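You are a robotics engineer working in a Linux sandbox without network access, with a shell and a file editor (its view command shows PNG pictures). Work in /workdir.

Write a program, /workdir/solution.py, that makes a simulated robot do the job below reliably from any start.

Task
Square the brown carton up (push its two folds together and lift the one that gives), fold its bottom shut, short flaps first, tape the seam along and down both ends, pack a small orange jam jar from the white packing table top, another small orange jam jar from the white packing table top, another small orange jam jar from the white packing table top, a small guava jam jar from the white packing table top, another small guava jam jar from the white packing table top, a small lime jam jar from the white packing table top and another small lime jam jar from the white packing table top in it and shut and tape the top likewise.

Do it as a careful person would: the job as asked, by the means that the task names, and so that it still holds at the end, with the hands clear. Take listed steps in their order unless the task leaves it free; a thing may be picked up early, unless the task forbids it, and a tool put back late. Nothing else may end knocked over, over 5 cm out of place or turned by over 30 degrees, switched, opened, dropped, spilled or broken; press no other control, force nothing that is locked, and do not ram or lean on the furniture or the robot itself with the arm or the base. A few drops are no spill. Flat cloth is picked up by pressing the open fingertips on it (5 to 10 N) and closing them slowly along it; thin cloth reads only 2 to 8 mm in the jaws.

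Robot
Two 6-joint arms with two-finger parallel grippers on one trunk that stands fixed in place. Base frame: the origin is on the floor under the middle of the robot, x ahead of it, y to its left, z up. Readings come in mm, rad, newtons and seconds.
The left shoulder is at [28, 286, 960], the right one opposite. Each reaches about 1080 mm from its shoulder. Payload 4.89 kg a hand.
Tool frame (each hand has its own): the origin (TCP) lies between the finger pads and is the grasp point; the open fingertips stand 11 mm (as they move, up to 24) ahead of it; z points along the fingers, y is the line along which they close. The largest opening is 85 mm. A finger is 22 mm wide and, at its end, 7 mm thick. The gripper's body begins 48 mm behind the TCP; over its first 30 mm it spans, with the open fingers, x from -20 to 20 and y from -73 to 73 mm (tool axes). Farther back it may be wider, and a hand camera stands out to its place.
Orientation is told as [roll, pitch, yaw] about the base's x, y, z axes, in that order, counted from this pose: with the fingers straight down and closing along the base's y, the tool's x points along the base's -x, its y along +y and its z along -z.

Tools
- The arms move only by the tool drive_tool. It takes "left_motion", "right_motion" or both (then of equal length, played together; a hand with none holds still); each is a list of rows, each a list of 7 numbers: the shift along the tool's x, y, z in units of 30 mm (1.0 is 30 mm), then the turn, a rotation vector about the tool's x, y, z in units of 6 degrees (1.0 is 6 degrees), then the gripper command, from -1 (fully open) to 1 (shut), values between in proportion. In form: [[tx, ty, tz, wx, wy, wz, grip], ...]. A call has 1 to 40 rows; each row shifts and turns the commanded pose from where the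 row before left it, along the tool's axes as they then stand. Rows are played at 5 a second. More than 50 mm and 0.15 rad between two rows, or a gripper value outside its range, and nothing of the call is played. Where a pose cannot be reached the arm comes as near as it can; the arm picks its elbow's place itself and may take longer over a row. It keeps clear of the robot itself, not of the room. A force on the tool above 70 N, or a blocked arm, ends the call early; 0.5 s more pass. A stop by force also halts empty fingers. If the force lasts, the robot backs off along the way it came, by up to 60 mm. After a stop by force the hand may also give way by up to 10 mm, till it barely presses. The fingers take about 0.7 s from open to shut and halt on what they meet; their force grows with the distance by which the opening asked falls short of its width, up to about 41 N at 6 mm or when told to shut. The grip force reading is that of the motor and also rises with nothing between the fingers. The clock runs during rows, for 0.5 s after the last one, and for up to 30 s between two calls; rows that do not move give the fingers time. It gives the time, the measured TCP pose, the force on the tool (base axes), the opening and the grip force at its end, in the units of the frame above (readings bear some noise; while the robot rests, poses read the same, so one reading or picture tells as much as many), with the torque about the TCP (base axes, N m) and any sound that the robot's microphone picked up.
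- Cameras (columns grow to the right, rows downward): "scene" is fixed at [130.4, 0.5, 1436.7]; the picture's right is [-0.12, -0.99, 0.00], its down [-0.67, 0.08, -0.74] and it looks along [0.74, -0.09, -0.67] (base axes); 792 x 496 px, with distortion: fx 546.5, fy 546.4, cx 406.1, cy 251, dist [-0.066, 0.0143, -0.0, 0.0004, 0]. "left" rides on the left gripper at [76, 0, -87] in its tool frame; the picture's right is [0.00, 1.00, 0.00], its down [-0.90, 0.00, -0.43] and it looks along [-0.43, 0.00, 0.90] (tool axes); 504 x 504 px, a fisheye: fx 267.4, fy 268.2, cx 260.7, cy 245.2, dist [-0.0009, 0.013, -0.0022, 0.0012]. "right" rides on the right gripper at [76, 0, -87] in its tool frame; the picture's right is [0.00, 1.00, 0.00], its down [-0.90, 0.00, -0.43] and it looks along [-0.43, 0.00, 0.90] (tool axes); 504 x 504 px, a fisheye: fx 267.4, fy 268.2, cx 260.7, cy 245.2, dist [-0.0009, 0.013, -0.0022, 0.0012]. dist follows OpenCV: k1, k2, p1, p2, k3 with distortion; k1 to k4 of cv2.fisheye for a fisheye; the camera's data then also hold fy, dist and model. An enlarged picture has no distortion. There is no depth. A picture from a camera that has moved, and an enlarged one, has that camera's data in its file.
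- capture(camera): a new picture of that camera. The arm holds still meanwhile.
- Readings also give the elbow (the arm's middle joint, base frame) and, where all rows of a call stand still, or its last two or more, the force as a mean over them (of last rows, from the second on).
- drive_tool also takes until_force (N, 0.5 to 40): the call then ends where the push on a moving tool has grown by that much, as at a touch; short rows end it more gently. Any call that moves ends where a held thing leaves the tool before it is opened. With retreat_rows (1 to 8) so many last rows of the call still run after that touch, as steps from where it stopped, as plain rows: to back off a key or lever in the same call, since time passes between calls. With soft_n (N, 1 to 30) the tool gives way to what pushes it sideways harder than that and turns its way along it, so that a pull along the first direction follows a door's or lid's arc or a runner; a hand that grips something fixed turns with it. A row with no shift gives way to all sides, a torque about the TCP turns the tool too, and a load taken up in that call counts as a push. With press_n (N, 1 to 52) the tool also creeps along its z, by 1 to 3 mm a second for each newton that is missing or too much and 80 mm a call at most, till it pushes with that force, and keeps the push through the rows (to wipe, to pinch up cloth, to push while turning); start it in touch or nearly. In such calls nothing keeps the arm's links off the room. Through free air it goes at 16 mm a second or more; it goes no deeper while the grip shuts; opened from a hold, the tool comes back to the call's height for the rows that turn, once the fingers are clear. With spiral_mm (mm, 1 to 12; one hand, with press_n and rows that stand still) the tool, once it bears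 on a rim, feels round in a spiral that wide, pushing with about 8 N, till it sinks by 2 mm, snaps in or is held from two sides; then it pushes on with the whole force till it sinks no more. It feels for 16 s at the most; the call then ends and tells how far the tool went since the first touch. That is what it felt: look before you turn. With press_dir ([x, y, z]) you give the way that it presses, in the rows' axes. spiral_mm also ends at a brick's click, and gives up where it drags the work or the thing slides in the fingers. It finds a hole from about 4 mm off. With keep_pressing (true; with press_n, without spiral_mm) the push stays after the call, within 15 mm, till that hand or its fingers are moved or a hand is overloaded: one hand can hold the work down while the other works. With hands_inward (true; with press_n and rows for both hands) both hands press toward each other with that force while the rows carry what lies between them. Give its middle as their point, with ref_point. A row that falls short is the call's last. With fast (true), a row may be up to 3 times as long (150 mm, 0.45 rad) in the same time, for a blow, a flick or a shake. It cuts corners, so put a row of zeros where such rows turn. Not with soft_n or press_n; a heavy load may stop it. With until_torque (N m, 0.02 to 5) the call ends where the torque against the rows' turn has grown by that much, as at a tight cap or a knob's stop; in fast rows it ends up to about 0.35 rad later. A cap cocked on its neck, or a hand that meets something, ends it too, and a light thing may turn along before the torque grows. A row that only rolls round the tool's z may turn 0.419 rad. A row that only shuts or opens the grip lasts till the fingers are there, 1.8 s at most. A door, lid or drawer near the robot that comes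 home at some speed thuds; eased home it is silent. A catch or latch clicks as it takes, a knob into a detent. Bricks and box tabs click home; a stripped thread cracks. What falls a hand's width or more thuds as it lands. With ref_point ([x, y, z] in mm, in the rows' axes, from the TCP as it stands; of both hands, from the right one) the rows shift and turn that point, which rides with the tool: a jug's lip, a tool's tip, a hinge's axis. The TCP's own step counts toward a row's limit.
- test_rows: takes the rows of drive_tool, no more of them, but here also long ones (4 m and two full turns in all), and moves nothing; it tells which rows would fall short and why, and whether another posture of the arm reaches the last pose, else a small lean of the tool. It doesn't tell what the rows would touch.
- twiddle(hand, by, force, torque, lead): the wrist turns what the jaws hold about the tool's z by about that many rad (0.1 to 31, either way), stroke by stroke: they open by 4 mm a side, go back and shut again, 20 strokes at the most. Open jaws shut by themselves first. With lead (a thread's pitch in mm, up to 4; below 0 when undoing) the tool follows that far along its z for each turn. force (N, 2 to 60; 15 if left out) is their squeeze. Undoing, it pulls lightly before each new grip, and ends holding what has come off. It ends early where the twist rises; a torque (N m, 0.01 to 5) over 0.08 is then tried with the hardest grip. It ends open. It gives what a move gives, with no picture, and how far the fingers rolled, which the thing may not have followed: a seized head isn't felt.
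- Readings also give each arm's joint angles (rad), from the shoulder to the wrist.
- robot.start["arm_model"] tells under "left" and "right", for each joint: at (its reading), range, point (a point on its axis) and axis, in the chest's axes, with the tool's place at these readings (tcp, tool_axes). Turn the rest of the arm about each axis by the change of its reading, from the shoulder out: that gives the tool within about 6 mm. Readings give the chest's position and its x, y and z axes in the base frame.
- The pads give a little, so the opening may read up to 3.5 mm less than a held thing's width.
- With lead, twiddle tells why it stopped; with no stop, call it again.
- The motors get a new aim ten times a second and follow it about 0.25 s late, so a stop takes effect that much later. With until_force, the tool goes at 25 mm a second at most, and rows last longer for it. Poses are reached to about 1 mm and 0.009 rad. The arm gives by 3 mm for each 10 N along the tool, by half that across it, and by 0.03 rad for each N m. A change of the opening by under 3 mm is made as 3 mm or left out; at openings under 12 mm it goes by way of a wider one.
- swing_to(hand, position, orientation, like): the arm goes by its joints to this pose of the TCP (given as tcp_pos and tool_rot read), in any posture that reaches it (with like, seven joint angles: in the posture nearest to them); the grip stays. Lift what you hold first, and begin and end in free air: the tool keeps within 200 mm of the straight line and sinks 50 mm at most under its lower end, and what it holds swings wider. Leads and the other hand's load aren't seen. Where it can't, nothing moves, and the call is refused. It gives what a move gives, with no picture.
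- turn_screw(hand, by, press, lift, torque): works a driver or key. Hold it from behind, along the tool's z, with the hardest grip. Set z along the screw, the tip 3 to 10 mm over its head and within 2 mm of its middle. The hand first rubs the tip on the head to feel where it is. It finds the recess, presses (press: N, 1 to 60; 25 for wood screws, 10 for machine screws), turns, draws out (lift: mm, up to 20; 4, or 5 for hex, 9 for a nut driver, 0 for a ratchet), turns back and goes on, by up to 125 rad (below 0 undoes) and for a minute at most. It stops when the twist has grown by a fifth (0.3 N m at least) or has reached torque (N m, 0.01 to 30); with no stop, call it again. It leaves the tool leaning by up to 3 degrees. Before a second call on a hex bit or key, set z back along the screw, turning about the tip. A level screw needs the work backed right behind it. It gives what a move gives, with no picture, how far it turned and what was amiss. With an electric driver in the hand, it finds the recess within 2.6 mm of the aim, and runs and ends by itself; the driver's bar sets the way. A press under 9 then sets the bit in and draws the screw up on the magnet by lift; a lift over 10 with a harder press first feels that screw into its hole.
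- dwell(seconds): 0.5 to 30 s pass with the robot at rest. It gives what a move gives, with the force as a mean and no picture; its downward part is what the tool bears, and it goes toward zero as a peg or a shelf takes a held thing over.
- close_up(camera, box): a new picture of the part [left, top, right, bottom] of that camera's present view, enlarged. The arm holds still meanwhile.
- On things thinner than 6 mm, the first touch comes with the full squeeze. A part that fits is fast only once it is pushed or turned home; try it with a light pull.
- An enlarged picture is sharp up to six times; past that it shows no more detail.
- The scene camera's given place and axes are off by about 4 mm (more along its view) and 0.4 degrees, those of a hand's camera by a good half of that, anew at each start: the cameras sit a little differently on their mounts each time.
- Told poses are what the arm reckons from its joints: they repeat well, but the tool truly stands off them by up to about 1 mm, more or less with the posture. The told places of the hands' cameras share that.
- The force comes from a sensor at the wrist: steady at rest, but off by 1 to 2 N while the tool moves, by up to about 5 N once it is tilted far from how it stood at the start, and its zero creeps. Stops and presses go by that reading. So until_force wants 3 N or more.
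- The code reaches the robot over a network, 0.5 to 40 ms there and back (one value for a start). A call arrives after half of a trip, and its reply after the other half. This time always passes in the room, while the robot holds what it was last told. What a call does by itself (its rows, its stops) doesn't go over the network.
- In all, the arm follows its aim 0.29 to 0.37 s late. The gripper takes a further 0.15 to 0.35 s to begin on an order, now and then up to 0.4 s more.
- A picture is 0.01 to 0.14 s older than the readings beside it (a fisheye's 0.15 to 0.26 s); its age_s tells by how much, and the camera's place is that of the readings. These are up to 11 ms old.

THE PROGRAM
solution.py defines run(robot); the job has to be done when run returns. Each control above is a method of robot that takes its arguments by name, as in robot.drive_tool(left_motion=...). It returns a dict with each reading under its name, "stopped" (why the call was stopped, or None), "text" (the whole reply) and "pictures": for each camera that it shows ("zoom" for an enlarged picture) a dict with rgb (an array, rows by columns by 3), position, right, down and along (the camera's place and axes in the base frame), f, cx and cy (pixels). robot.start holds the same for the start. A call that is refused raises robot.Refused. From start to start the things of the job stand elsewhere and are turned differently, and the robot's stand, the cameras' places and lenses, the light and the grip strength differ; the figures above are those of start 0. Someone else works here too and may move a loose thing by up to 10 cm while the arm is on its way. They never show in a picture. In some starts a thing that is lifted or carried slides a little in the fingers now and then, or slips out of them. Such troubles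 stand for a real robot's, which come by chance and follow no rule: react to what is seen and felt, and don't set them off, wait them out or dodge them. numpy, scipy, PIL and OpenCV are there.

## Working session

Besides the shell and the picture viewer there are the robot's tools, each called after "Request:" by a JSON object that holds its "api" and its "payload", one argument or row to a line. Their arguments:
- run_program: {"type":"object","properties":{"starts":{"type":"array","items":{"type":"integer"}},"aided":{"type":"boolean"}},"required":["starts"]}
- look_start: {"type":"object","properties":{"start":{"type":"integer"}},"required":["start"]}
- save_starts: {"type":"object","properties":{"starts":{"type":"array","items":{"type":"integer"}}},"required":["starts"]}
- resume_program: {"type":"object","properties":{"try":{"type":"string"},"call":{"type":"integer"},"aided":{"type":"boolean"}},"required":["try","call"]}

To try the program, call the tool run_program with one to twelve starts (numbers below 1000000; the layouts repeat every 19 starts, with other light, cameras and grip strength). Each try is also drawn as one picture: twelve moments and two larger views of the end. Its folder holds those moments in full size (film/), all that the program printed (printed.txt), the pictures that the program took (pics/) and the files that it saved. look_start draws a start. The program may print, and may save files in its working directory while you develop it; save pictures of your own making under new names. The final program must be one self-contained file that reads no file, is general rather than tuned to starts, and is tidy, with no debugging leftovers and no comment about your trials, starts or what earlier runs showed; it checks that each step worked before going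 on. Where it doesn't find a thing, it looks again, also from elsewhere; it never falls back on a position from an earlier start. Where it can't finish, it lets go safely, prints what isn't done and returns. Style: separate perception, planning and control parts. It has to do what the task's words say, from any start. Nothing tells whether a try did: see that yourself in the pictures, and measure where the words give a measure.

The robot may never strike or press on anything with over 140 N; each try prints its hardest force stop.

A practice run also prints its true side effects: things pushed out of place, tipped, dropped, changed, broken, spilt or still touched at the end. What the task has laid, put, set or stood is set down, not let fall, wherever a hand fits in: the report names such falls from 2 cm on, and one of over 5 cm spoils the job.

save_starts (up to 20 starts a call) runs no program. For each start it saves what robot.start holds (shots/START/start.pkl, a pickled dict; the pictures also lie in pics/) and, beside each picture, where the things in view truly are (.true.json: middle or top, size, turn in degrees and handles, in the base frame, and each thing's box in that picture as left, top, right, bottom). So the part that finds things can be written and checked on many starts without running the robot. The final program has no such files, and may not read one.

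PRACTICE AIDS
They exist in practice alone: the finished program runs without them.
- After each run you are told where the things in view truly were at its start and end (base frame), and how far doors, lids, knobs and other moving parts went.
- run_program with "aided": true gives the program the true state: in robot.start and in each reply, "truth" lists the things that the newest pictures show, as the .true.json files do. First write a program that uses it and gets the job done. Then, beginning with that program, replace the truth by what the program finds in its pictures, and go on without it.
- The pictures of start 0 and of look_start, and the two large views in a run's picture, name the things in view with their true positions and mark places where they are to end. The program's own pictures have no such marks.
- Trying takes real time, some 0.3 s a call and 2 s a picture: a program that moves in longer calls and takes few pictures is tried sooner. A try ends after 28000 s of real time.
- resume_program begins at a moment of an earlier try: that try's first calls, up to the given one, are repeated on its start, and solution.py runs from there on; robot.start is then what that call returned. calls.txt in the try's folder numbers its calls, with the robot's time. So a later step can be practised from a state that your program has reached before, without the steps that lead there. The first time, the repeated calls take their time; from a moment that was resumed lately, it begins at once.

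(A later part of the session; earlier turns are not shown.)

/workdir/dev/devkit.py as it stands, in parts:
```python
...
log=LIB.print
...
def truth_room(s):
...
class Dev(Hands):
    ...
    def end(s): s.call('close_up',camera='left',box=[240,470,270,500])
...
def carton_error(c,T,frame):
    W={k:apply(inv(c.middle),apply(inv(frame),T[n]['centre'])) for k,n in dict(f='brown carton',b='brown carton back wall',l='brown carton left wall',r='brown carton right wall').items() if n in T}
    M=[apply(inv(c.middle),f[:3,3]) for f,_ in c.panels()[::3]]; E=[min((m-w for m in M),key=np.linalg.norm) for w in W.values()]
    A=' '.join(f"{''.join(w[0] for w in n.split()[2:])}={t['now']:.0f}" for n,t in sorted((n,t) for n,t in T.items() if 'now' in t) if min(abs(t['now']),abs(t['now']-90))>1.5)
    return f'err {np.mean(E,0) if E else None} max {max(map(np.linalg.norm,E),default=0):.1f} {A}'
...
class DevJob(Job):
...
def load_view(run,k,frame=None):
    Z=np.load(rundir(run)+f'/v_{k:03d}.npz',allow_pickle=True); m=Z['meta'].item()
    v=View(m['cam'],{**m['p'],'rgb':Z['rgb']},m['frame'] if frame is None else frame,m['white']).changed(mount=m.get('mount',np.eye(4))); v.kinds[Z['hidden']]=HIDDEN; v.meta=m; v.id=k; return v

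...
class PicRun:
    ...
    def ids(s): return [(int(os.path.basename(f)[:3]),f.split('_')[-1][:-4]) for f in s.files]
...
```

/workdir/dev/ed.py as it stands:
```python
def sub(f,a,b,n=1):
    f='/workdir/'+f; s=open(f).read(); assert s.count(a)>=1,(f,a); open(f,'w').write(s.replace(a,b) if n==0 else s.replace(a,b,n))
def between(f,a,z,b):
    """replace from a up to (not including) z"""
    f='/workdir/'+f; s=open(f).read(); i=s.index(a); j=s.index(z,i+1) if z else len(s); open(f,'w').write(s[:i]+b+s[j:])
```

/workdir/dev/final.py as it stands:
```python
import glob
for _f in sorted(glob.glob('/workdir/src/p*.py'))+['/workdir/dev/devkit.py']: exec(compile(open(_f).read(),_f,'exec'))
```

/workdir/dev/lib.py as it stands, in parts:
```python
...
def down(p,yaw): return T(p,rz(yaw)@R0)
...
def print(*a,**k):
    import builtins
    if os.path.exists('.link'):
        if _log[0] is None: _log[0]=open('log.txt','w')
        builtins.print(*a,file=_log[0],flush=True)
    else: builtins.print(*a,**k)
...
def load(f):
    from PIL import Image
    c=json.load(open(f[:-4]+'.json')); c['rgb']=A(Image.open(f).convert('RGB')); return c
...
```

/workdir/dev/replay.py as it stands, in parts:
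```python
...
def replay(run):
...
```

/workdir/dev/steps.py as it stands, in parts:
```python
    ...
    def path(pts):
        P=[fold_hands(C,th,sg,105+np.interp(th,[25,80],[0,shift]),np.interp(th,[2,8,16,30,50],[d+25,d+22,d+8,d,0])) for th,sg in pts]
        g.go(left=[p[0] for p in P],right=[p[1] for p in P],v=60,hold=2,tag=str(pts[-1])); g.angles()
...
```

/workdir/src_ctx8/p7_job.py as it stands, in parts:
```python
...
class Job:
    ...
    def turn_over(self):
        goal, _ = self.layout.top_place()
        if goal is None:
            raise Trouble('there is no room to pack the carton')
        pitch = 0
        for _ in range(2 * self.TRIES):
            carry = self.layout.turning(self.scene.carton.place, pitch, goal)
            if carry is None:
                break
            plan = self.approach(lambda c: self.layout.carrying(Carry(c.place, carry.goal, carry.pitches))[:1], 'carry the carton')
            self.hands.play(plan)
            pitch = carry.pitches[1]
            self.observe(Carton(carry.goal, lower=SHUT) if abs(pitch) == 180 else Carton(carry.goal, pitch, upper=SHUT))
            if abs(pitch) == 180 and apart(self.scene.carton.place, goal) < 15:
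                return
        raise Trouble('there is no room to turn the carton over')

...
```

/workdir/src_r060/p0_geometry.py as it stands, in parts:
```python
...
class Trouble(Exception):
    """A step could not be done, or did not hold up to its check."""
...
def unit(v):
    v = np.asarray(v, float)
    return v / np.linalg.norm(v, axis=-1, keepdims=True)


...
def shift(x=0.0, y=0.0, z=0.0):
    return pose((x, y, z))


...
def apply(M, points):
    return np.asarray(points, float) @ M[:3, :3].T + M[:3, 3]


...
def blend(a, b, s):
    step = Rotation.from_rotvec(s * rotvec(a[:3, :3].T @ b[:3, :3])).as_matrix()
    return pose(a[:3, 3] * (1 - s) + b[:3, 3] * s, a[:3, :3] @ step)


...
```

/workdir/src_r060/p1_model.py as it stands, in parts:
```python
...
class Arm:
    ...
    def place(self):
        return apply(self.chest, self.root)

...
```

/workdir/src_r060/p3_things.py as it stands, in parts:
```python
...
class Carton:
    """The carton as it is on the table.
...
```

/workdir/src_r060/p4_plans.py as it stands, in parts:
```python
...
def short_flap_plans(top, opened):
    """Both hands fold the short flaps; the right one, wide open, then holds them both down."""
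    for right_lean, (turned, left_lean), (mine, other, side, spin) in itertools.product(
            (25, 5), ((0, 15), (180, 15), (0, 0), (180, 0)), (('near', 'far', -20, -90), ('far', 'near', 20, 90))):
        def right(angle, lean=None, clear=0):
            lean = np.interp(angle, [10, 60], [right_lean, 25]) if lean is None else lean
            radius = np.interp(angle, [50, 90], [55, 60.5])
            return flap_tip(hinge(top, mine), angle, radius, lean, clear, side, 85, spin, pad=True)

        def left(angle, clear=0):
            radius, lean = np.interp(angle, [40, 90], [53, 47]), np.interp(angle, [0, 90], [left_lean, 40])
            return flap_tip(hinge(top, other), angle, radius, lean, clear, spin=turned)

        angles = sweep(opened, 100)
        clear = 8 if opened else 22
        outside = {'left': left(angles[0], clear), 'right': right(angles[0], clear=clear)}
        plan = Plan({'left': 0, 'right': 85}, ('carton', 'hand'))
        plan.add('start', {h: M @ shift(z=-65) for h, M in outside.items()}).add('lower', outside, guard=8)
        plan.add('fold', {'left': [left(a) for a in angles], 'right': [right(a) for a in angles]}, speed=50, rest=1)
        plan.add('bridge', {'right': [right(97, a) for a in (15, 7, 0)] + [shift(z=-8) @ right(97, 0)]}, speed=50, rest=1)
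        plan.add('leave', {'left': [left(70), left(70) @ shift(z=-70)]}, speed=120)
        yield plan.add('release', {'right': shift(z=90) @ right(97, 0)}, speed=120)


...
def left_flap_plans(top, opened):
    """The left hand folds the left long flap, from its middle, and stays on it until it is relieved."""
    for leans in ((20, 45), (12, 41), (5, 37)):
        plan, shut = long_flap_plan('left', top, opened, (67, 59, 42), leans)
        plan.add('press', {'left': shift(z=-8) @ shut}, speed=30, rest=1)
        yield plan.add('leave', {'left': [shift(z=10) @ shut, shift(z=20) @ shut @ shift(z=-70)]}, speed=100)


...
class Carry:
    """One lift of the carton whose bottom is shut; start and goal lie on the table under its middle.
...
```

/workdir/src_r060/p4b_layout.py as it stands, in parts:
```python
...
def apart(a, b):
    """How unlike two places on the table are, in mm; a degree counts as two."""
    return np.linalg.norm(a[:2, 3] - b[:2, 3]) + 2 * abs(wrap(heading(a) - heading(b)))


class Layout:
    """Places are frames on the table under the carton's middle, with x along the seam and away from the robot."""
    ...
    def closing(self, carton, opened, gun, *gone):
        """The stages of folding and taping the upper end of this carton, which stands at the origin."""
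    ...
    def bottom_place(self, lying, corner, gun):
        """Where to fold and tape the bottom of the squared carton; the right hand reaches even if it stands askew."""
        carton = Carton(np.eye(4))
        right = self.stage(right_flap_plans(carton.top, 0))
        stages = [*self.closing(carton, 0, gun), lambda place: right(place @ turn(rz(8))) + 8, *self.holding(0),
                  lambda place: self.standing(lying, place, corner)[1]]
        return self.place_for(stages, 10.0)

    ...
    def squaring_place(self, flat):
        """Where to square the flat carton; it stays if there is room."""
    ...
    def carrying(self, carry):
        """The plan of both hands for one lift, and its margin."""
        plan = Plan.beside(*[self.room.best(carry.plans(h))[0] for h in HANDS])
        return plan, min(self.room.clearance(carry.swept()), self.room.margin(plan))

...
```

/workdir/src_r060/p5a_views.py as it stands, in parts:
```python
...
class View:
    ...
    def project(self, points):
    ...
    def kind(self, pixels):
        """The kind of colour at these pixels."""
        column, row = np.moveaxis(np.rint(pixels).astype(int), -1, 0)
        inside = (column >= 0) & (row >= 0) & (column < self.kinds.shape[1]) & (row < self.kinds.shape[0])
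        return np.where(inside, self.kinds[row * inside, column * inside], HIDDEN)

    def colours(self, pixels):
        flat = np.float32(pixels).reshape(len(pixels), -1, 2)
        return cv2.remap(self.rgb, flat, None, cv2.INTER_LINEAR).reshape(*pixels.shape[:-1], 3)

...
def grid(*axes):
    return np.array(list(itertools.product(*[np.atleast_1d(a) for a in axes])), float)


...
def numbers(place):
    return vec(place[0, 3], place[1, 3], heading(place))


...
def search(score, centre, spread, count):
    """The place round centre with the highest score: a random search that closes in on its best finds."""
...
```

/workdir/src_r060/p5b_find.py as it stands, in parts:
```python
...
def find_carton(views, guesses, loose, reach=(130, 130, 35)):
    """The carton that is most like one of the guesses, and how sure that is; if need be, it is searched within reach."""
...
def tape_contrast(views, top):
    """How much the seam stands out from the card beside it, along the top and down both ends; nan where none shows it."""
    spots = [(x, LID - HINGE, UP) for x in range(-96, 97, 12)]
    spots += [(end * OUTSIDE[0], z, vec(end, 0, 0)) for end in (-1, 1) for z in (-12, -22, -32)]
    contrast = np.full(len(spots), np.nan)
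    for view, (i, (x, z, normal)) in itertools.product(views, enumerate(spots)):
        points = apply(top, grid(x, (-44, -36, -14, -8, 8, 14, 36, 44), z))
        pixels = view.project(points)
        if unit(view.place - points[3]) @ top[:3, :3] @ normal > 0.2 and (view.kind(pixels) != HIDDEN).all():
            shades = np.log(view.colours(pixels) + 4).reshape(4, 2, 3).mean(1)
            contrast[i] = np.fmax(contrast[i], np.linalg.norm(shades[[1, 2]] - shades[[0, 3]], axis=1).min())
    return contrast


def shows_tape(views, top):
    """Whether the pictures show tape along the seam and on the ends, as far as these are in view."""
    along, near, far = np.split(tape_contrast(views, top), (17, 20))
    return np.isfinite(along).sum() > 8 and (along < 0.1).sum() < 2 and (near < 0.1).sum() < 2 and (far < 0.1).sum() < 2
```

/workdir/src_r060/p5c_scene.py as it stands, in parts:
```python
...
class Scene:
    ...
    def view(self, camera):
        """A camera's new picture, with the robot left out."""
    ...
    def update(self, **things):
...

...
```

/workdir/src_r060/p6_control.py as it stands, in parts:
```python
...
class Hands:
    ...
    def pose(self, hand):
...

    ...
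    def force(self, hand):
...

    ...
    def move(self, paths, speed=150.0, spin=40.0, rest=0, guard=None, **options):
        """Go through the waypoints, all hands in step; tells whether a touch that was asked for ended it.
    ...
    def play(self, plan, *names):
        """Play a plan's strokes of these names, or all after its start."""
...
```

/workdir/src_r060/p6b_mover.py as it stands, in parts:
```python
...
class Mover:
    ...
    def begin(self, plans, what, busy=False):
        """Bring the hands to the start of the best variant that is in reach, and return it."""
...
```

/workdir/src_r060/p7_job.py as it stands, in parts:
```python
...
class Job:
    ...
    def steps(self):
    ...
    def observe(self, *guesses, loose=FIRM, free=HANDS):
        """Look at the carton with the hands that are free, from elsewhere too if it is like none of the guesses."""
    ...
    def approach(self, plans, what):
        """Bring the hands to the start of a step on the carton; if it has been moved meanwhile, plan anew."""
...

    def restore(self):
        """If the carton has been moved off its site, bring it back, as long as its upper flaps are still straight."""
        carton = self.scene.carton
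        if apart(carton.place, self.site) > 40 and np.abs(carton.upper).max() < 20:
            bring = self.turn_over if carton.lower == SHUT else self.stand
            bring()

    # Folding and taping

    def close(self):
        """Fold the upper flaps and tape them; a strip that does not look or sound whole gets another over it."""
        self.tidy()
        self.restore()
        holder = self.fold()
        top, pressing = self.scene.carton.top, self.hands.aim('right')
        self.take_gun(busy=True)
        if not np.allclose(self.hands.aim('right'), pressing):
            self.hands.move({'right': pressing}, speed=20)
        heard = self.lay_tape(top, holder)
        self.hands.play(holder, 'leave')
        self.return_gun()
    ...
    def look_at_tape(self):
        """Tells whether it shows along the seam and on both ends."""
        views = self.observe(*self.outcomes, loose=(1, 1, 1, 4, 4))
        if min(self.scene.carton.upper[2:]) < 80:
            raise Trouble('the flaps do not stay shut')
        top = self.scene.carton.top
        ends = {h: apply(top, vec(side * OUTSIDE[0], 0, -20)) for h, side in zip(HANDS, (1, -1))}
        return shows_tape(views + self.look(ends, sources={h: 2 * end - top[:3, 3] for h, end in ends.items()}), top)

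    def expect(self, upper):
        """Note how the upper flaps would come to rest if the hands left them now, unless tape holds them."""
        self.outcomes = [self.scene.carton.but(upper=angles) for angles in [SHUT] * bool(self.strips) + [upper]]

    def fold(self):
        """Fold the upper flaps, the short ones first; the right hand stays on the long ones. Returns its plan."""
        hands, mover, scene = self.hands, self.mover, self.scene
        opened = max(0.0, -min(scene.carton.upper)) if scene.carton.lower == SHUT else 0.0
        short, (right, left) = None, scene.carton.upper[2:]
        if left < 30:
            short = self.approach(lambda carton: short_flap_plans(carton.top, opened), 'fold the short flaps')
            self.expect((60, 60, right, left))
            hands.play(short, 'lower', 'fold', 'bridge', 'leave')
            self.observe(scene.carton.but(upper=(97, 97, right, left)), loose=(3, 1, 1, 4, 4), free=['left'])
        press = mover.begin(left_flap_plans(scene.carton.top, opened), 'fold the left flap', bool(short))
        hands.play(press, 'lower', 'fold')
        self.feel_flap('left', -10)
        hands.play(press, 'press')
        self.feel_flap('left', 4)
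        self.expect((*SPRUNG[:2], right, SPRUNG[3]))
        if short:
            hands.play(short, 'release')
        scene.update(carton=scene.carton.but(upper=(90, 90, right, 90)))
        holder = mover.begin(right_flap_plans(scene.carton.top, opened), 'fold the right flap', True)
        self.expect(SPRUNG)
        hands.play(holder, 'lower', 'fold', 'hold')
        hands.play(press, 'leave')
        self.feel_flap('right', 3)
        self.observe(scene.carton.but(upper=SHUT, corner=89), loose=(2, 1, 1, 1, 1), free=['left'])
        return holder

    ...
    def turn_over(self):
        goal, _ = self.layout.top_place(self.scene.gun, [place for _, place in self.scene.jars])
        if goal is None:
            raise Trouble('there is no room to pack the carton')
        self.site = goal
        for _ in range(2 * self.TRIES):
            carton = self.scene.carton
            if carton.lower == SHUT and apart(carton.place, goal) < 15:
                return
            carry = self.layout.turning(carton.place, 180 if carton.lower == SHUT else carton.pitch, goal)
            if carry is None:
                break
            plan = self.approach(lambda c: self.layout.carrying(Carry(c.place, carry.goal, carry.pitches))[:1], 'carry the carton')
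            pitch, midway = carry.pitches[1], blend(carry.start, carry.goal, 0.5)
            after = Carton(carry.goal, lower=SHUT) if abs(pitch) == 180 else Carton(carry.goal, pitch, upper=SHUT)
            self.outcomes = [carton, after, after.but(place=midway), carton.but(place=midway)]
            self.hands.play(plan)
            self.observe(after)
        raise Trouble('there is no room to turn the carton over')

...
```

```bash
cd /workdir; cat > solution.py <<'E'
import sys; sys.path.insert(0,'/workdir/dev')
from final import *
def run(robot):
    j=DevJob(robot,resume=('061_start78',76)); hands,mover,scene=j.hands,j.mover,j.scene
    short=j.approach(lambda c: short_flap_plans(c.top,0),'x'); hands.play(short,'lower','fold','bridge','leave')
    j.observe(scene.carton.but(upper=(97,97,0,0)),loose=(3,1,1,4,4),free=['left'])
    press=mover.begin(left_flap_plans(scene.carton.top,0),'l',True); hands.play(press,'lower')
    P=[p for n,p,_ in press.strokes if n=='fold'][0]['left']; R=scene.carton.place[:3,:3]
    def tell(tag):
        scene.T={}; scene.view('scene'); scene.view('right'); log('   T',tag,'L',R.T@hands.force('left'),'R',R.T@hands.force('right'),carton_error(scene.carton,scene.T,hands.frame))
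    tell('before')
    for i,M in enumerate(P):
        hands.move({'left':M},speed=40); tell(i)
    hands.end()
E
```

```text
(no output)
```

Request:
{"api": "resume_program", "payload": {
  "try": "061_start78",
  "call": 76,
  "aided": true
}}

```text
start 78: the program ran to its end; ended at 211 s after 50 calls; force stops 0; side effects: parcel left bottom is still touched; parcel right bottom is still touched; parcel front bottom is still touched; picture: runs/062_start78/film.png
truly, at the start (base frame, mm): small orange jam jar middle [714.0, -105.0, 766.0], turned -59.0 degrees; brown carton inside top [528.0, 88.0, 813.0], turned -44.0 degrees; small orange jam jar middle [812.0, -182.0, 766.0], turned -38.0 degrees; small orange jam jar middle [785.0, -59.0, 766.0], turned -37.0 degrees; small guava jam jar middle [817.0, 92.0, 766.0], turned -26.0 degrees; small guava jam jar middle [876.0, -95.0, 766.0], turned -53.0 degrees; small lime jam jar middle [866.0, 13.0, 766.0], turned -40.0 degrees; small lime jam jar middle [931.0, -44.0, 766.0], turned -34.0 degrees; brown carton left top flap middle [582.0, 193.0, 748.0], turned to 0.0 degrees (shut 90.0, open 0.0); brown carton front top flap middle [609.0, 171.0, 742.0], turned to 0.0 degrees (shut 90.0, open 0.0); brown carton right bottom flap middle [627.0, -61.0, 744.0], turned to -0.0 degrees (shut 90.0, open 0.0); brown carton left wall middle [529.0, 139.0, 748.0], turned to 2.0 degrees (shut 90.0, open 0.0); brown carton back bottom flap middle [599.0, -40.0, 751.0], turned to 0.0 degrees (shut 90.0, open 0.0); red tape gun middle [457.0, 340.0, 769.0], turned 50.0 degrees; carton leaflet middle [840.0, 295.0, 873.0], turned -46.0 degrees; brown carton left bottom flap middle [477.0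, 86.0, 748.0], turned to 0.0 degrees (shut 90.0, open 0.0)
truly, at the end (base frame, mm): brown carton middle [537.0, 98.0, 854.0], turned -112.0 degrees; small orange jam jar middle [714.0, -105.0, 766.0], turned -59.0 degrees; brown carton inside top [604.0, 71.0, 891.0], turned -112.0 degrees; small orange jam jar middle [812.0, -182.0, 766.0], turned -38.0 degrees; small orange jam jar middle [785.0, -59.0, 766.0], turned -37.0 degrees; small guava jam jar middle [817.0, 92.0, 766.0], turned -26.0 degrees; small guava jam jar middle [876.0, -95.0, 766.0], turned -53.0 degrees; small lime jam jar middle [866.0, 13.0, 766.0], turned -40.0 degrees; small lime jam jar middle [931.0, -44.0, 766.0], turned -34.0 degrees; brown carton front bottom flap middle [570.0, 85.0, 904.0], turned to 78.3 degrees (shut 90.0, open 0.0); brown carton left bottom flap middle [632.0, 139.0, 885.0], turned to 103.6 degrees (shut 90.0, open 0.0); brown carton back wall middle [671.0, 46.0, 854.0], turned to 89.3 degrees (shut 90.0, open 0.0); brown carton back bottom flap middle [671.0, 46.0, 933.0], turned to 0.0 degrees (shut 90.0, open 0.0); brown carton right bottom flap middle [577.0, 6.0, 886.0], turned to 101.5 degrees (shut 90.0, open 0.0); brown carton left wall middle [644.0, 171.0, 854.0], turned to 90.7 degrees (shut 90.0, open 0.0); brown carton right wall middle [564.0, -27.0, 854.0], turned to 90.7 degrees (shut 90.0, open 0.0)
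truly, parts that move: brown carton left top flap turns from 90 (shut) to 0 (open) degrees: 0 at the start, 0 to 0 on the way, 0 at the end; brown carton front top flap turns from 90 (shut) to 0 (open) degrees: 0 at the start, 0 to 0 on the way, 0 at the end; brown carton right bottom flap turns from 90 (shut) to 0 (open) degrees: -0 at the start, -0 to 101.5 on the way, 101.5 at the end; brown carton left wall turns from 90 (shut) to 0 (open) degrees: 2 at the start, 2 to 135 on the way, 90.7 at the end; brown carton back bottom flap turns from 90 (shut) to 0 (open) degrees: 0 at the start, 0 to 0 on the way, 0 at the end; brown carton left bottom flap turns from 90 (shut) to 0 (open) degrees: 0 at the start, -2.4 to 103.6 on the way, 103.6 at the end; brown carton back top flap turns from 90 (shut) to 0 (open) degrees: 0 at the start, 0 to 0 on the way, 0 at the end; brown carton right wall turns from 90 (shut) to 0 (open) degrees: 2 at the start, 2 to 135 on the way, 90.7 at the end
```

```bash
cd /workdir; grep -E "^   T|carton v" runs/062*/log.txt | cut -c1-200
```

```text
   carton v31 q0.84 [384.7 114.8 113. ] moved [-6.1  0.2  0.6] c89.7 [97.  97.  -0.7 -0. ] | err [-1.   0.5 -0. ] max 2.8 lbf=103 rbf=101
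   T before L [-0.2 -0.4 -0.7] R [ 0.8 -0.6  4.6] err [-1.   0.5 -0. ] max 2.8 lbf=103 rbf=101
   T 0 L [-0.3  0.5 -0.9] R [ 0.8 -0.1  4.7] err [-1.   0.5 -0. ] max 2.8 lbf=104 rbf=101
   T 1 L [-0.   1.9 -0.7] R [ 0.8 -2.4  3.7] err [-1.1  1.3 -0. ] max 3.5 fbf=7 lbf=104 rbf=101
   T 2 L [-0.   2.7  2. ] R [ 0.1 -2.3  3.9] err [-0.7  5.  -0. ] max 5.6 fbf=13 lbf=104 rbf=102
   T 3 L [0.5 3.3 3.3] R [ 0.1 -2.3  4. ] err [-0.8 10.6 -0. ] max 10.9 fbf=17 lbf=103 rbf=101
   T 4 L [-0.3  3.6  2.8] R [ 0.4 -2.4  3.7] err [-1. 11. -0.] max 11.8 fbf=25 lbf=103 rbf=101
   T 5 L [0.1 2.3 3.9] R [ 0.1 -2.1  4. ] err [-0.8 10.6 -0. ] max 10.9 fbf=34 lbf=103 rbf=101
   T 6 L [0.2 1.5 4.7] R [-0.1 -1.4  4.1] err [-0.7 10.4 -0. ] max 10.8 fbf=44 lbf=103 rbf=101
   T 7 L [ 1.2 -0.2  4.9] R [ 0.1 -0.9  4.3] err [-0.7 10.4 -0. ] max 10.8 fbf=50 lbf=103 rbf=101
   T 8 L [-0.8  0.3  9.5] R [-0.3 -0.9  4.4] err [-0.7 10.4 -0. ] max 10.8 fbf=55 lbf=103 rbf=101
   T 9 L [-2.  -1.6  9.6] R [-0.2  0.1  4.3] err [-0.7 10.4 -0. ] max 10.8 fbf=64 lbf=103 rbf=101
   T 10 L [-0.3 -3.4  8.4] R [0.  1.8 4.4] err [-0.9  8.1 -0. ] max 8.6 fbf=78 lbf=104 rbf=102
```

```bash
cd /workdir; export OMP_NUM_THREADS=1 OPENBLAS_NUM_THREADS=1; cat dev/ed.py; python - <<'E'
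import sys; sys.path.insert(0,'dev')
from ed import *
sub('p4_plans',"(('near', 'far', -20, -90), ('far', 'near', 20, 90))","(('near', 'far', -30, -90), ('far', 'near', 30, 90))")
sub('p4_plans',"(67, 59, 42), leans)","(67, 61, 48), leans)")
E
grep -n "'near', 'far', -\|67, 61" src/p4_plans.py
cat > dev/t_tol.py <<'E'
import sys,time; sys.path.insert(0,'/workdir/dev')
from final import *
for s in map(int,sys.argv[1:]):
    t=time.process_time()
    F,room,gun,flat,jars=truth_room(s); L=Layout(room); goal,_=L.squaring_place(flat); lying=Carton(goal@shift(115),None,85).lying
    place,m=L.bottom_place(lying,85,gun); t=time.process_time()-t; S=L.closing(Carton(np.eye(4)),0,gun); N=['clear','alone','past','right','left','short','turns']
    def at(p):
        v=[st(p) for st in S]; k=int(np.argmin(v)); return f'{v[k]:.0f}{N[k][0] if v[k]<0 else ""}'
    builtins.print(s,numbers(place).round(0),f'{m:.0f} {t:.0f}s','| y0,-8,-15',*[at(place@shift(0,y)) for y in (0,-8,-15)],'| askew y13,0,-13,-24',*[at(place@pose((0,y,0),rz(8))) for y in (13,0,-13,-24)],'| -3deg',at(place@pose((0,-12,0),rz(-3))),flush=True)
E
(python dev/t_tol.py 0 1 2 3 4 5 6 7 8 9 > /tmp/t1.txt &) ; python dev/t_tol.py 10 11 12 13 14 15 16 17 18 > /tmp/t2.txt; sleep 20; cat /tmp/t1.txt /tmp/t2.txt
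```

```text
def sub(f,a,b,n=1):
    f='/workdir/'+f; s=open(f).read(); assert s.count(a)>=1,(f,a); open(f,'w').write(s.replace(a,b) if n==0 else s.replace(a,b,n))
def between(f,a,z,b):
    """replace from a up to (not including) z"""
    f='/workdir/'+f; s=open(f).read(); i=s.index(a); j=s.index(z,i+1) if z else len(s); open(f,'w').write(s[:i]+b+s[j:])
130:            (25, 5), ((0, 15), (180, 15), (0, 0), (180, 0)), (('near', 'far', -20, -90), ('far', 'near', 20, 90))):
0 [340. 108.  85.] 10 8s | y0,-8,-15 10 10 10 | askew y13,0,-13,-24 4 2 -1r -4r | -3deg 10
1 [310. 129.  95.] 10 3s | y0,-8,-15 10 10 10 | askew y13,0,-13,-24 5 4 3 2 | -3deg 9
2 [400. 118. 105.] 10 9s | y0,-8,-15 10 10 10 | askew y13,0,-13,-24 6 3 -4r -19r | -3deg 9
3 [400. 108.  85.] 10 9s | y0,-8,-15 10 10 10 | askew y13,0,-13,-24 10 8 6 4 | -3deg 10
4 [340. 129.  95.] 10 11s | y0,-8,-15 10 10 10 | askew y13,0,-13,-24 9 9 9 9 | -3deg 10
5 [370. 118. 105.] 9 8s | y0,-8,-15 9 9 9 | askew y13,0,-13,-24 8 7 0 -19r | -3deg 9
6 [370. 108.  95.] 9 9s | y0,-8,-15 9 9 9 | askew y13,0,-13,-24 10 8 1 -4r | -3deg 10
7 [370. 109.  95.] 10 4s | y0,-8,-15 10 10 10 | askew y13,0,-13,-24 5 3 -0r -3r | -3deg 10
8 [280. 221. 112.] 7 12s | y0,-8,-15 7 6 3 | askew y13,0,-13,-24 -1t -5t -7t -8t | -3deg -1a
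9 [400. 138. 105.] 10 11s | y0,-8,-15 10 10 9 | askew y13,0,-13,-24 4 -2t -9t 1 | -3deg 10
10 [430. 118. 105.] 9 8s | y0,-8,-15 9 9 9 | askew y13,0,-13,-24 8 4 -3r -19r | -3deg 9
11 [400. 138. 105.] 10 6s | y0,-8,-15 10 9 9 | askew y13,0,-13,-24 -2t 2 1 -4t | -3deg 10
12 [340. 138. 105.] 9 11s | y0,-8,-15 9 8 8 | askew y13,0,-13,-24 2 2 -1r -19r | -3deg 10
13 [267. 233. 108.] 1 10s | y0,-8,-15 1 -3a -10a | askew y13,0,-13,-24 -8t -10t -11t -11t | -3deg -21a
14 [340. 138. 105.] 10 10s | y0,-8,-15 10 10 10 | askew y13,0,-13,-24 4 3 2 2 | -3deg 10
15 [460. 138. 105.] 9 8s | y0,-8,-15 10 10 10 | askew y13,0,-13,-24 5 4 3 3 | -3deg 9
16 [280. 266. 110.] 9 16s | y0,-8,-15 9 10 7 | askew y13,0,-13,-24 -6t -3t -6t -8t | -3deg 8
17 [400. 108.  85.] 10 9s | y0,-8,-15 10 10 10 | askew y13,0,-13,-24 6 4 1 -1r | -3deg 10
18 [280. 220. 120.] -6 12s | y0,-8,-15 -6t -6t -7t | askew y13,0,-13,-24 -6t -6t -9t -11t | -3deg -4tTraceback (most recent call last):
  File "<stdin>", line 3, in <module>
  File "/workdir/dev/ed.py", line 2, in sub
    f='/workdir/'+f; s=open(f).read(); assert s.count(a)>=1,(f,a); open(f,'w').write(s.replace(a,b) if n==0 else s.replace(a,b,n))
                       ~~~~^^^
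FileNotFoundError: [Errno 2] No such file or directory: '/workdir/p4_plans'
```

```bash
cd /workdir; export OMP_NUM_THREADS=1 OPENBLAS_NUM_THREADS=1; python - <<'E'
import sys; sys.path.insert(0,'dev')
from ed import *
P,J='src/p4_plans.py','src/p7_job.py'
sub(P,"(('near', 'far', -20, -90), ('far', 'near', 20, 90))","(('near', 'far', -30, -90), ('far', 'near', 30, 90))")
sub(P,"(67, 59, 42), leans)","(67, 61, 48), leans)")
sub(P,'''    """Both hands fold the short flaps; the right one, wide open, then holds them both down."""''',
'''    """Both hands fold the short flaps; the right one, wide open, then holds them both down.

    It keeps well to the right, as the empty carton slides toward it when the left flap is pushed."""''')
between(J,"    def restore(self):","    # Folding and taping",'''    def restore(self):
        """If the carton has been moved off its site, bring it back, unless its long flaps are spread over its walls."""
        carton = self.scene.carton
        off, pitch = apart(carton.place, self.site), 180 * (carton.lower == SHUT)
        back = Carry(carton.place, self.site, (pitch, pitch))
        if np.abs(carton.upper).max() < 20:
            if off > 40:
                (self.turn_over if pitch else self.stand)()
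        elif off > 22 and min(carton.upper[2:]) > -20 and self.layout.carrying(back)[1] > self.mover.LEAST:
            self.carry(back, carton.but(place=self.site))

    def carry(self, carry, after):
        """Lift the carton with both hands, and see that it then stands about as after does."""
        carton, midway = self.scene.carton, blend(carry.start, carry.goal, 0.5)
        plan = self.approach(lambda c: self.layout.carrying(Carry(c.place, carry.goal, carry.pitches))[:1], 'carry the carton')
        self.outcomes = [carton, after, after.but(place=midway), carton.but(place=midway)]
        self.hands.play(plan)
        self.observe(after)

''')
between(J,"            plan = self.approach(lambda c: self.layout.carrying(Carry(c.place, carry.goal, carry.pitches))[:1], 'carry the carton')\n            pitch","        raise Trouble('there is no room to turn the carton over')",
'''            pitch = carry.pitches[1]
            self.carry(carry, Carton(carry.goal, lower=SHUT) if abs(pitch) == 180 else Carton(carry.goal, pitch, upper=SHUT))
''')
sub(J,"        scene.update(carton=scene.carton.but(upper=(90, 90, right, 90)))\n","        self.observe(scene.carton.but(upper=(90, 90, right, 88)), loose=(1, 1, 1, 4, 2), free=['right'])\n")
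E
cat > /tmp/a.py <<'E'
import sys; sys.path.insert(0,'/workdir/dev')
from replay import *
def measures(views,top):
    spots = [(x, LID - HINGE, UP) for x in range(-96, 97, 12)]; out=np.full((len(views),len(spots),2),np.nan)
    for (k,view), (i, (x, z, normal)) in itertools.product(enumerate(views), enumerate(spots)):
        points = apply(top, grid(x, (-44, -36, -14, -8, 8, 14, 36, 44), z)); pixels = view.project(points)
        if unit(view.place - points[3]) @ top[:3, :3] @ normal > 0.2 and (view.kind(pixels) != HIDDEN).all():
            sh = np.log(view.colours(pixels) + 4).reshape(4, 2, 3).mean(1); d=sh[[1,2]]-sh[[0,3]]
            out[k,i]=np.linalg.norm(d,axis=1).min(),d[:,0].min()
    return out
def tell(tag,V,c):
    m=measures(V,c.top); builtins.print(tag,'contrast min',np.round(np.nanmin(np.nanmax(m[...,0],0)),2),'red per view (min,med)',[(round(float(np.nanmin(r)),2),round(float(np.nanmedian(r)),2)) for r in m[...,1] if np.isfinite(r).any()],flush=True)
if sys.argv[1]=='pos':
  for s in (76,77,79,80,81,82,83,84,85,86,87):
    R=replay(f'060_start{s}'); ks=[k for k,c in R.ids()][-4:]; V=[R.v(k) for k in ks]
    c,q=find_carton(V[:2],[Carton(pose((u,v,0),rz(a)),lower=SHUT,upper=SHUT) for u,v,a in ((310,110,95),(280,200,115))],(1,1,1,1,1)); tell(f'{s} q{q:.2f}',V,c)
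else:
  for f in sorted(glob.glob('runs/05[04589]*/log.txt')):
    d=f.split('/')[1]
    for l in open(f):
        m=re.match(r'   carton v(\d+) q\S+ .*\[(.*?)\] \| err.*?max \S+ (.*)',l)
        if m and len(re.findall(r'[fb][tb]f=[3-7]\d',m[3]))>=1 and not re.search(r'[lr][tb]f=(-|10|9[5-9])',m[3]):
            k=int(m[1]); e,loose,ids,T=pickle.load(open(f'runs/{d}/c_{k:03d}.pkl','rb')); V=[load_view(d,i) for i in ids[:2]]
            if len(V)<2: continue
            c,q=find_carton(V,[Carton(**e).but(upper=SHUT)],(1,1,1,1,1)); tell(f'{d} v{k} {m[3]} q{q:.2f}',V,c)
E
(python /tmp/a.py pos > /tmp/t1.txt 2>&1 &) ; python /tmp/a.py neg > /tmp/t2.txt 2>&1; sleep 15; cat /tmp/t1.txt /tmp/t2.txt | cut -c1-220
```

```text
76 q0.74 contrast min 0.72 red per view (min,med) [(0.05, 0.15), (0.01, 0.03), (0.01, 0.03), (0.01, 0.03)]
77 q0.87 contrast min 0.66 red per view (min,med) [(0.03, 0.06), (-0.01, 0.01), (0.01, 0.03), (0.02, 0.04)]
79 q0.74 contrast min 0.71 red per view (min,med) [(0.05, 0.17), (0.01, 0.05), (0.0, 0.03), (-0.01, 0.03)]
80 q0.89 contrast min 0.7 red per view (min,med) [(0.05, 0.15), (0.02, 0.03), (0.01, 0.03), (0.01, 0.03)]
81 q0.79 contrast min 0.73 red per view (min,med) [(0.06, 0.14), (0.02, 0.05), (0.01, 0.03), (0.02, 0.03)]
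82 q0.89 contrast min 0.71 red per view (min,med) [(0.01, 0.14), (0.02, 0.03), (-0.01, 0.02), (0.01, 0.03)]
83 q0.93 contrast min 0.71 red per view (min,med) [(0.05, 0.19), (0.01, 0.03), (0.01, 0.03), (0.01, 0.03)]
84 q0.89 contrast min 0.62 red per view (min,med) [(0.07, 0.21), (-0.0, 0.04), (0.01, 0.02), (0.0, 0.04)]
85 q0.87 contrast min 0.68 red per view (min,med) [(0.03, 0.1), (-0.0, 0.02), (0.02, 0.03), (0.01, 0.03)]
86 q0.89 contrast min 0.68 red per view (min,med) [(0.07, 0.15), (0.03, 0.05), (0.01, 0.02), (0.02, 0.04)]
87 q0.83 contrast min 0.71 red per view (min,med) [(-0.0, 0.05), (0.0, 0.03), (0.01, 0.03), (0.03, 0.05)]
054_start28 v36 bbf=51 fbf=51 lbf=87 rbf=87 q0.91 contrast min 0.09 red per view (min,med) [(-0.04, -0.01), (-2.47, -1.51)]
/tmp/a.py:12: RuntimeWarning: All-NaN slice encountered
  m=measures(V,c.top); builtins.print(tag,'contrast min',np.round(np.nanmin(np.nanmax(m[...,0],0)),2),'red per view (min,med)',[(round(float(np.nanmin(r)),2),round(float(np.nanmedian(r)),2)) for r in m[...,1] if np.isfin
054_start28 v42 bbf=53 q0.87 contrast min 0.03 red per view (min,med) [(-0.17, -0.12), (-0.2, -0.12)]
054_start28 v48 bbf=52 fbf=52 lbf=87 rbf=87 q0.91 contrast min 0.02 red per view (min,med) [(-0.65, -0.04), (-2.84, -1.2)]
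054_start28 v55 bbf=52 fbf=52 lbf=87 rbf=87 q0.91 contrast min 0.02 red per view (min,med) [(-0.42, 0.01), (-2.45, -1.25)]
054_start28 v58 bbf=52 fbf=52 lbf=87 rbf=87 q0.90 contrast min 0.04 red per view (min,med) [(-2.11, -0.52), (-3.28, -1.31)]
054_start35 v36 bbf=51 fbf=51 lbf=87 rbf=87 q0.86 contrast min 0.16 red per view (min,med) [(-0.02, -0.0), (-2.69, -1.13)]
054_start41 v36 bbf=51 fbf=51 lbf=87 rbf=87 q0.88 contrast min 0.07 red per view (min,med) [(-0.07, -0.02), (-2.8, -1.38)]
054_start41 v40 bbf=52 fbf=51 lbf=87 rbf=87 q0.82 contrast min 0.06 red per view (min,med) [(-0.06, -0.03), (-2.93, -1.27)]
054_start53 v31 bbf=50 fbf=51 lbf=87 rbf=87 q0.77 contrast min 0.04 red per view (min,med) [(-0.04, 0.03), (-2.81, -1.48)]
054_start53 v38 bbf=51 fbf=51 lbf=87 rbf=87 q0.82 contrast min 0.03 red per view (min,med) [(-0.02, 0.02), (-2.41, -1.14)]
054_start53 v40 bbf=51 fbf=51 lbf=87 rbf=87 q0.82 contrast min 0.03 red per view (min,med) [(-0.02, 0.02), (-2.41, -1.14)]
054_start53 v42 bbf=51 fbf=51 lbf=87 rbf=87 q0.82 contrast min 0.03 red per view (min,med) [(-0.02, 0.02), (-2.41, -1.14)]
054_start53 v48 bbf=51 fbf=51 lbf=87 rbf=87 q0.85 contrast min 0.01 red per view (min,med) [(-0.11, -0.0), (-2.25, -0.74)]
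054_start53 v50 bbf=51 fbf=51 lbf=87 rbf=87 q0.85 contrast min 0.01 red per view (min,med) [(-0.11, -0.0), (-2.25, -0.74)]
054_start53 v56 bbf=51 fbf=51 lbf=87 rbf=87 q0.88 contrast min 0.01 red per view (min,med) [(-0.5, -0.01), (-1.89, -0.52)]
055_start38 v33 bbf=47 lbf=87 rbf=86 q0.87 contrast min 0.04 red per view (min,med) [(-0.06, -0.02), (-2.77, -0.12)]
055_start38 v40 bbf=49 lbf=87 rbf=86 q0.88 contrast min 0.05 red per view (min,med) [(-0.07, -0.03), (-2.77, -0.21)]
055_start38 v43 bbf=50 btf=2 lbf=87 rbf=87 q0.85 contrast min 0.02 red per view (min,med) [(-0.02, 0.0), (-2.87, -0.21)]
055_start38 v46 bbf=50 btf=3 lbf=87 rbf=87 q0.85 contrast min 0.03 red per view (min,med) [(-0.06, -0.01), (-2.95, -0.2)]
055_start42 v41 bbf=52 fbf=50 lbf=87 rbf=87 q0.85 contrast min 0.07 red per view (min,med) [(-0.11, -0.03), (-3.14, -1.65)]
055_start42 v44 bbf=52 fbf=50 lbf=87 rbf=87 q0.86 contrast min 0.09 red per view (min,med) [(-0.06, -0.02), (-2.93, -1.48)]
055_start42 v47 bbf=52 fbf=50 lbf=87 rbf=87 q0.87 contrast min 0.1 red per view (min,med) [(-0.06, -0.02), (-2.89, -1.46)]
055_start42 v50 bbf=52 fbf=50 lbf=87 rbf=87 q0.85 contrast min 0.05 red per view (min,med) [(-0.06, -0.02), (-3.12, -1.48)]
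055_start55 v38 bbf=47 lbf=87 rbf=86 q0.88 contrast min 0.03 red per view (min,med) [(-0.04, -0.02), (-2.43, -0.38)]
055_start55 v45 bbf=50 lbf=87 rbf=86 q0.87 contrast min 0.03 red per view (min,med) [(-0.04, -0.02), (-2.38, -0.42)]
055_start55 v48 bbf=50 lbf=87 rbf=87 q0.87 contrast min 0.07 red per view (min,med) [(-0.05, -0.02), (-2.43, -0.43)]
055_start55 v51 bbf=50 lbf=87 rbf=87 q0.86 contrast min 0.07 red per view (min,med) [(-0.04, -0.02), (-2.42, -0.43)]
```

```bash
cd /workdir; export OMP_NUM_THREADS=1 OPENBLAS_NUM_THREADS=1; python - <<'E'
import sys; sys.path.insert(0,'dev')
from ed import *
F,J='src/p5b_find.py','src/p7_job.py'
sub(F,'''    """How much the seam stands out from the card beside it, along the top and down both ends; nan where none shows it."""''',
'''    """How much the seam stands out from the card beside it, along the top and down both ends; nan where none shows it.

    What is much darker than the card is not tape, but a gap between the flaps."""''')
sub(F,'''            contrast[i] = np.fmax(contrast[i], np.linalg.norm(shades[[1, 2]] - shades[[0, 3]], axis=1).min())
''','''            steps = shades[[1, 2]] - shades[[0, 3]]
            contrast[i] = np.fmax(contrast[i], np.linalg.norm(steps, axis=1).min() * (steps[:, 0].min() > -0.3))
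''')
sub(F,"(along < 0.1).sum() < 2","(along < 0.25).sum() < 2")
sub(J,'''        views = self.observe(*self.outcomes, loose=(1, 1, 1, 4, 4))
        if min(self.scene.carton.upper[2:]) < 80:
            raise Trouble('the flaps do not stay shut')
        top = self.scene.carton.top
''','''        views = self.observe()
        self.expect(SPRUNG)
        top = self.scene.carton.top
''')
sub(J,'''    def expect(self, upper):
        """Note how the upper flaps would come to rest if the hands left them now, unless tape holds them."""
        self.outcomes = [self.scene.carton.but(upper=angles) for angles in [SHUT] * bool(self.strips) + [upper]]
''','''    def expect(self, *uppers):
        """Note how the upper flaps may come to rest if the hands leave them now, unless tape holds them."""
        self.outcomes = [self.scene.carton.but(upper=upper) for upper in (SHUT,) * bool(self.strips) + uppers]
''')
sub(J,'''        hands.play(press, 'lower', 'fold')
''','''        self.outcomes += [scene.carton.but(upper=(*SPRUNG[:2], right, angle)) for angle in (25, 45)]
        hands.play(press, 'lower', 'fold')
''')
sub(J,'''    def expect(self, *uppers):
        """Note how the upper flaps may come to rest if the hands leave them now, unless tape holds them."""
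        self.outcomes = [self.scene.carton.but(upper=upper) for upper in (SHUT,) * bool(self.strips) + uppers]
''','''    def expect(self, upper):
        """Note how the upper flaps would come to rest if the hands left them now, unless tape holds them."""
        self.outcomes = [self.scene.carton.but(upper=angles) for angles in [SHUT] * bool(self.strips) + [upper]]
''')
E
cat > /tmp/a.py <<'E'
import sys; sys.path.insert(0,'/workdir/dev')
from replay import *
import final
final.log=builtins.print
for s in map(int,sys.argv[1:]):
    R=replay(f'060_start{s}'); ks=[k for k,c in R.ids()][-4:]; V=[R.v(k) for k in ks]
    c,q=find_carton(V[:2],[Carton(pose((u,v,0),rz(a)),lower=SHUT,upper=SHUT) for u,v,a in ((310,110,95),(280,200,115))],(1,1,1,1,1)); builtins.print(s,np.round(100*tape_contrast(V,c.top)).astype(int).tolist())
E
(python /tmp/a.py 76 77 79 80 81 82 > /tmp/t1.txt 2>&1 &) ; python /tmp/a.py 83 84 85 86 87 > /tmp/t2.txt 2>&1; sleep 10; cat /tmp/t1.txt /tmp/t2.txt | cut -c1-220; cat dev/t_tab.py; python dev/t_tab.py 060_start87
```

```text
76 [74, 72, 73, 75, 76, 77, 80, 81, 78, 78, 75, 76, 72, 74, 74, 74, 77, 59, 43, 43, 21, 21, 19]
77 [77, 75, 73, 73, 72, 76, 77, 78, 73, 72, 71, 75, 69, 71, 73, 66, 78, 47, 46, 50, 21, 19, 19]
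79 [77, 85, 81, 79, 79, 84, 75, 85, 84, 78, 80, 73, 78, 80, 71, 75, 77, 62, 65, 53, 19, 20, 21]
80 [75, 76, 75, 73, 76, 78, 78, 78, 75, 76, 71, 73, 73, 73, 70, 73, 72, 49, 49, 46, 23, 21, 22]
81 [73, 76, 76, 80, 79, 79, 80, 76, 77, 73, 75, 77, 74, 73, 77, 77, 75, 89, 94, 90, 20, 16, 16]
82 [78, 73, 77, 75, 75, 79, 82, 80, 75, 73, 71, 72, 71, 79, 74, 76, 72, 70, 73, 76, 18, 17, 17]
83 [82, 74, 75, 76, 78, 78, 76, 78, 76, 74, 74, 75, 71, 73, 71, 72, 72, 51, 48, 47, 15, 17, 20]
84 [64, 65, 62, 64, 63, 69, 72, 73, 76, 77, 73, 74, 69, 73, 74, 73, 74, 41, 46, 43, 45, 46, 39]
85 [77, 79, 77, 78, 78, 77, 77, 75, 74, 72, 71, 71, 69, 70, 68, 69, 71, 75, 75, 74, 19, 18, 18]
86 [81, 76, 77, 80, 77, 80, 76, 80, 76, 75, 72, 70, 68, 73, 75, 74, 74, 72, 74, 74, 23, 20, 21]
87 [80, 79, 77, 79, 80, 80, 78, 78, 78, 74, 73, 71, 71, 72, 73, 73, 73, 57, 56, 41, 25, 24, 22]
import sys,time; sys.path.insert(0,'/workdir/dev')
from final import *
P=builtins.print
F0=shift(z=740)
for run in sys.argv[1:]:
    R=PicRun(run); ids=R.ids(); ids=[i for i in ids if i[0]>0]; T=inv(F0)@LY.tframe(R.start%19)
    V=[R.view(k,F0,c) for k,c in ids[:5]]; P(run,'true',numbers(T))
    for angle, ahead in itertools.product((-90, -45, 0, 45), (550, 850)):
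        rough = search_table(V, ahead, angle)
        fine, sure = fit_table([view.changed(rough) for view in V], 20)
        lf=find_leaflet([view.changed(rough @ fine) for view in V])
        P(angle,ahead,numbers(inv(T)@rough),numbers(inv(T)@rough@fine),f'z{(rough@fine)[2,3]:.0f} {sure:.2f} leaf {lf[1]:.2f}',numbers(lf[0]))
    fine, sure = fit_table([view.changed(T) for view in V], 20); lf=find_leaflet([view.changed(T @ fine) for view in V]); P('from truth',numbers(fine),sure,lf[1],numbers(lf[0]))
    pal=np.array([(0,0,0),(255,255,255),(150,100,50),(255,140,0),(255,0,0),(0,200,0),(90,90,160),(60,60,60)],np.uint8)
    sheet([v.rgb.astype(np.uint8) for v in V]+[pal[v.kinds%8] for v in V],5,width=300)
060_start87 true [156.2 204.  -45. ]
-90 550 [ -2.6  78.6 -40.7] [-30.1  63.  -42.3] z6 0.21 leaf 0.24 [554.3 470.    0.3]
-90 850 [-158.5  797.8  -64.4] [-175.9  788.2  -62.3] z-1 0.21 leaf 0.15 [439.4 328.9 -14.2]
-45 550 [-46.5 -41.7 -27.7] [-74.4 -60.2 -29.4] z32 0.25 leaf 0.36 [354.3 262.5  14.8]
-45 850 [633.3 -60.1  27.5] [652.  -84.3  28.9] z-8 0.23 leaf 0.37 [268.7 396.2 -16. ]
0 550 [ 506. -354.   56.] [ 533.  -359.2   55.5] z-12 0.23 leaf 0.24 [254.3 390.1 -10.9]
0 850 [709.7  27.5  55.4] [729.5  12.6  54.7] z-4 0.21 leaf 0.16 [332.6 279.7  12.3]
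45 550 [ 572.4 -360.4   66.9] [ 584.3 -374.2   68.6] z1 0.36 leaf 0.26 [254.5 402.3 -11.1]
45 850 [772.7  33.2  83.6] [764.5   7.   79.9] z6 0.31 leaf 0.15 [510.7 380.8   7.6]
from truth [15.8 26.1 -0.8] 0.6190476190476191 1.4267691256830601 [444.1 336.5   2.5]
```

View /workdir/view/m.png

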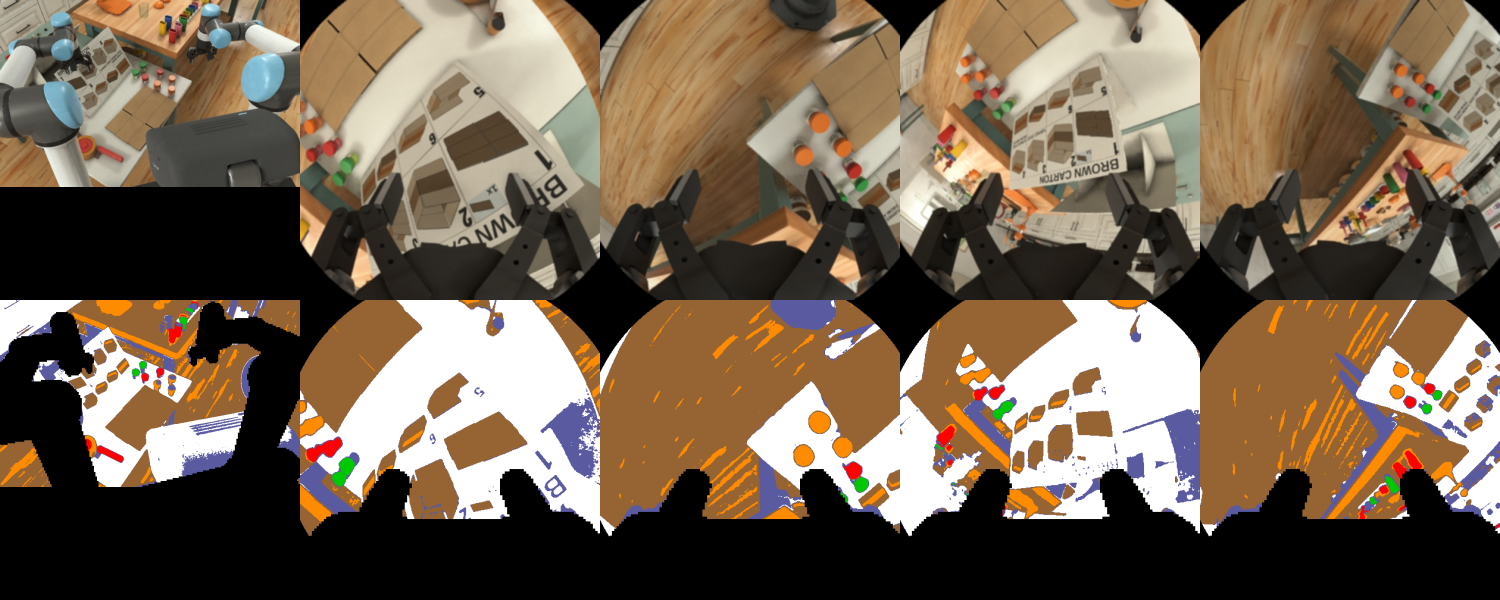

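```bash
cd /workdir; ls runs/060_start87/pics | grep png | head -32 | tr '\n' ' '; cat dev/t_tab2.py
```

```text
000_left.png 000_right.png 000_scene.png 001_scene.png 002_left.png 003_right.png 006_left.png 007_right.png 010_left.png 011_right.png 014_left.png 015_right.png 016_scene.png 017_left.png 018_right.png 021_left.png 022_right.png 025_left.png 026_right.png 029_left.png 030_right.png 033_left.png 034_right.png 044_left.png 045_right.png 046_scene.png 053_left.png 054_right.png 057_left.png 058_right.png 059_scene.png 076_left.png import sys,time; sys.path.insert(0,'/workdir/dev')
from final import *
P=builtins.print
F0=shift(z=740)
for run in sys.argv[1:]:
    R=PicRun(run); ids=R.ids(); ids=[i for i in ids if i[0]>0]; T=inv(F0)@LY.tframe(R.start%19); t=time.process_time()
    V=[R.view(k,F0,c) for k,c in ids[:5]]; out=[]; wrong=0
    for angle, ahead in itertools.product((-90, -45, 0, 45), (550, 850)):
        rough = search_table(V, ahead, angle)
        fine, sure = fit_table([view.changed(rough) for view in V], 20)
        lf=find_leaflet([view.changed(rough @ fine) for view in V])[1] if sure>.3 else 0
        if apart(T,rough@fine)<50: out.append(f'{apart(rough,rough@fine):.0f}:{sure:.2f}/{lf:.2f}')
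        else: wrong=max(wrong,min(sure,lf))
    P(run,R.start%19,*out,f'| wrong {wrong:.2f}',f'{time.process_time()-t:.0f}s',flush=True)
```

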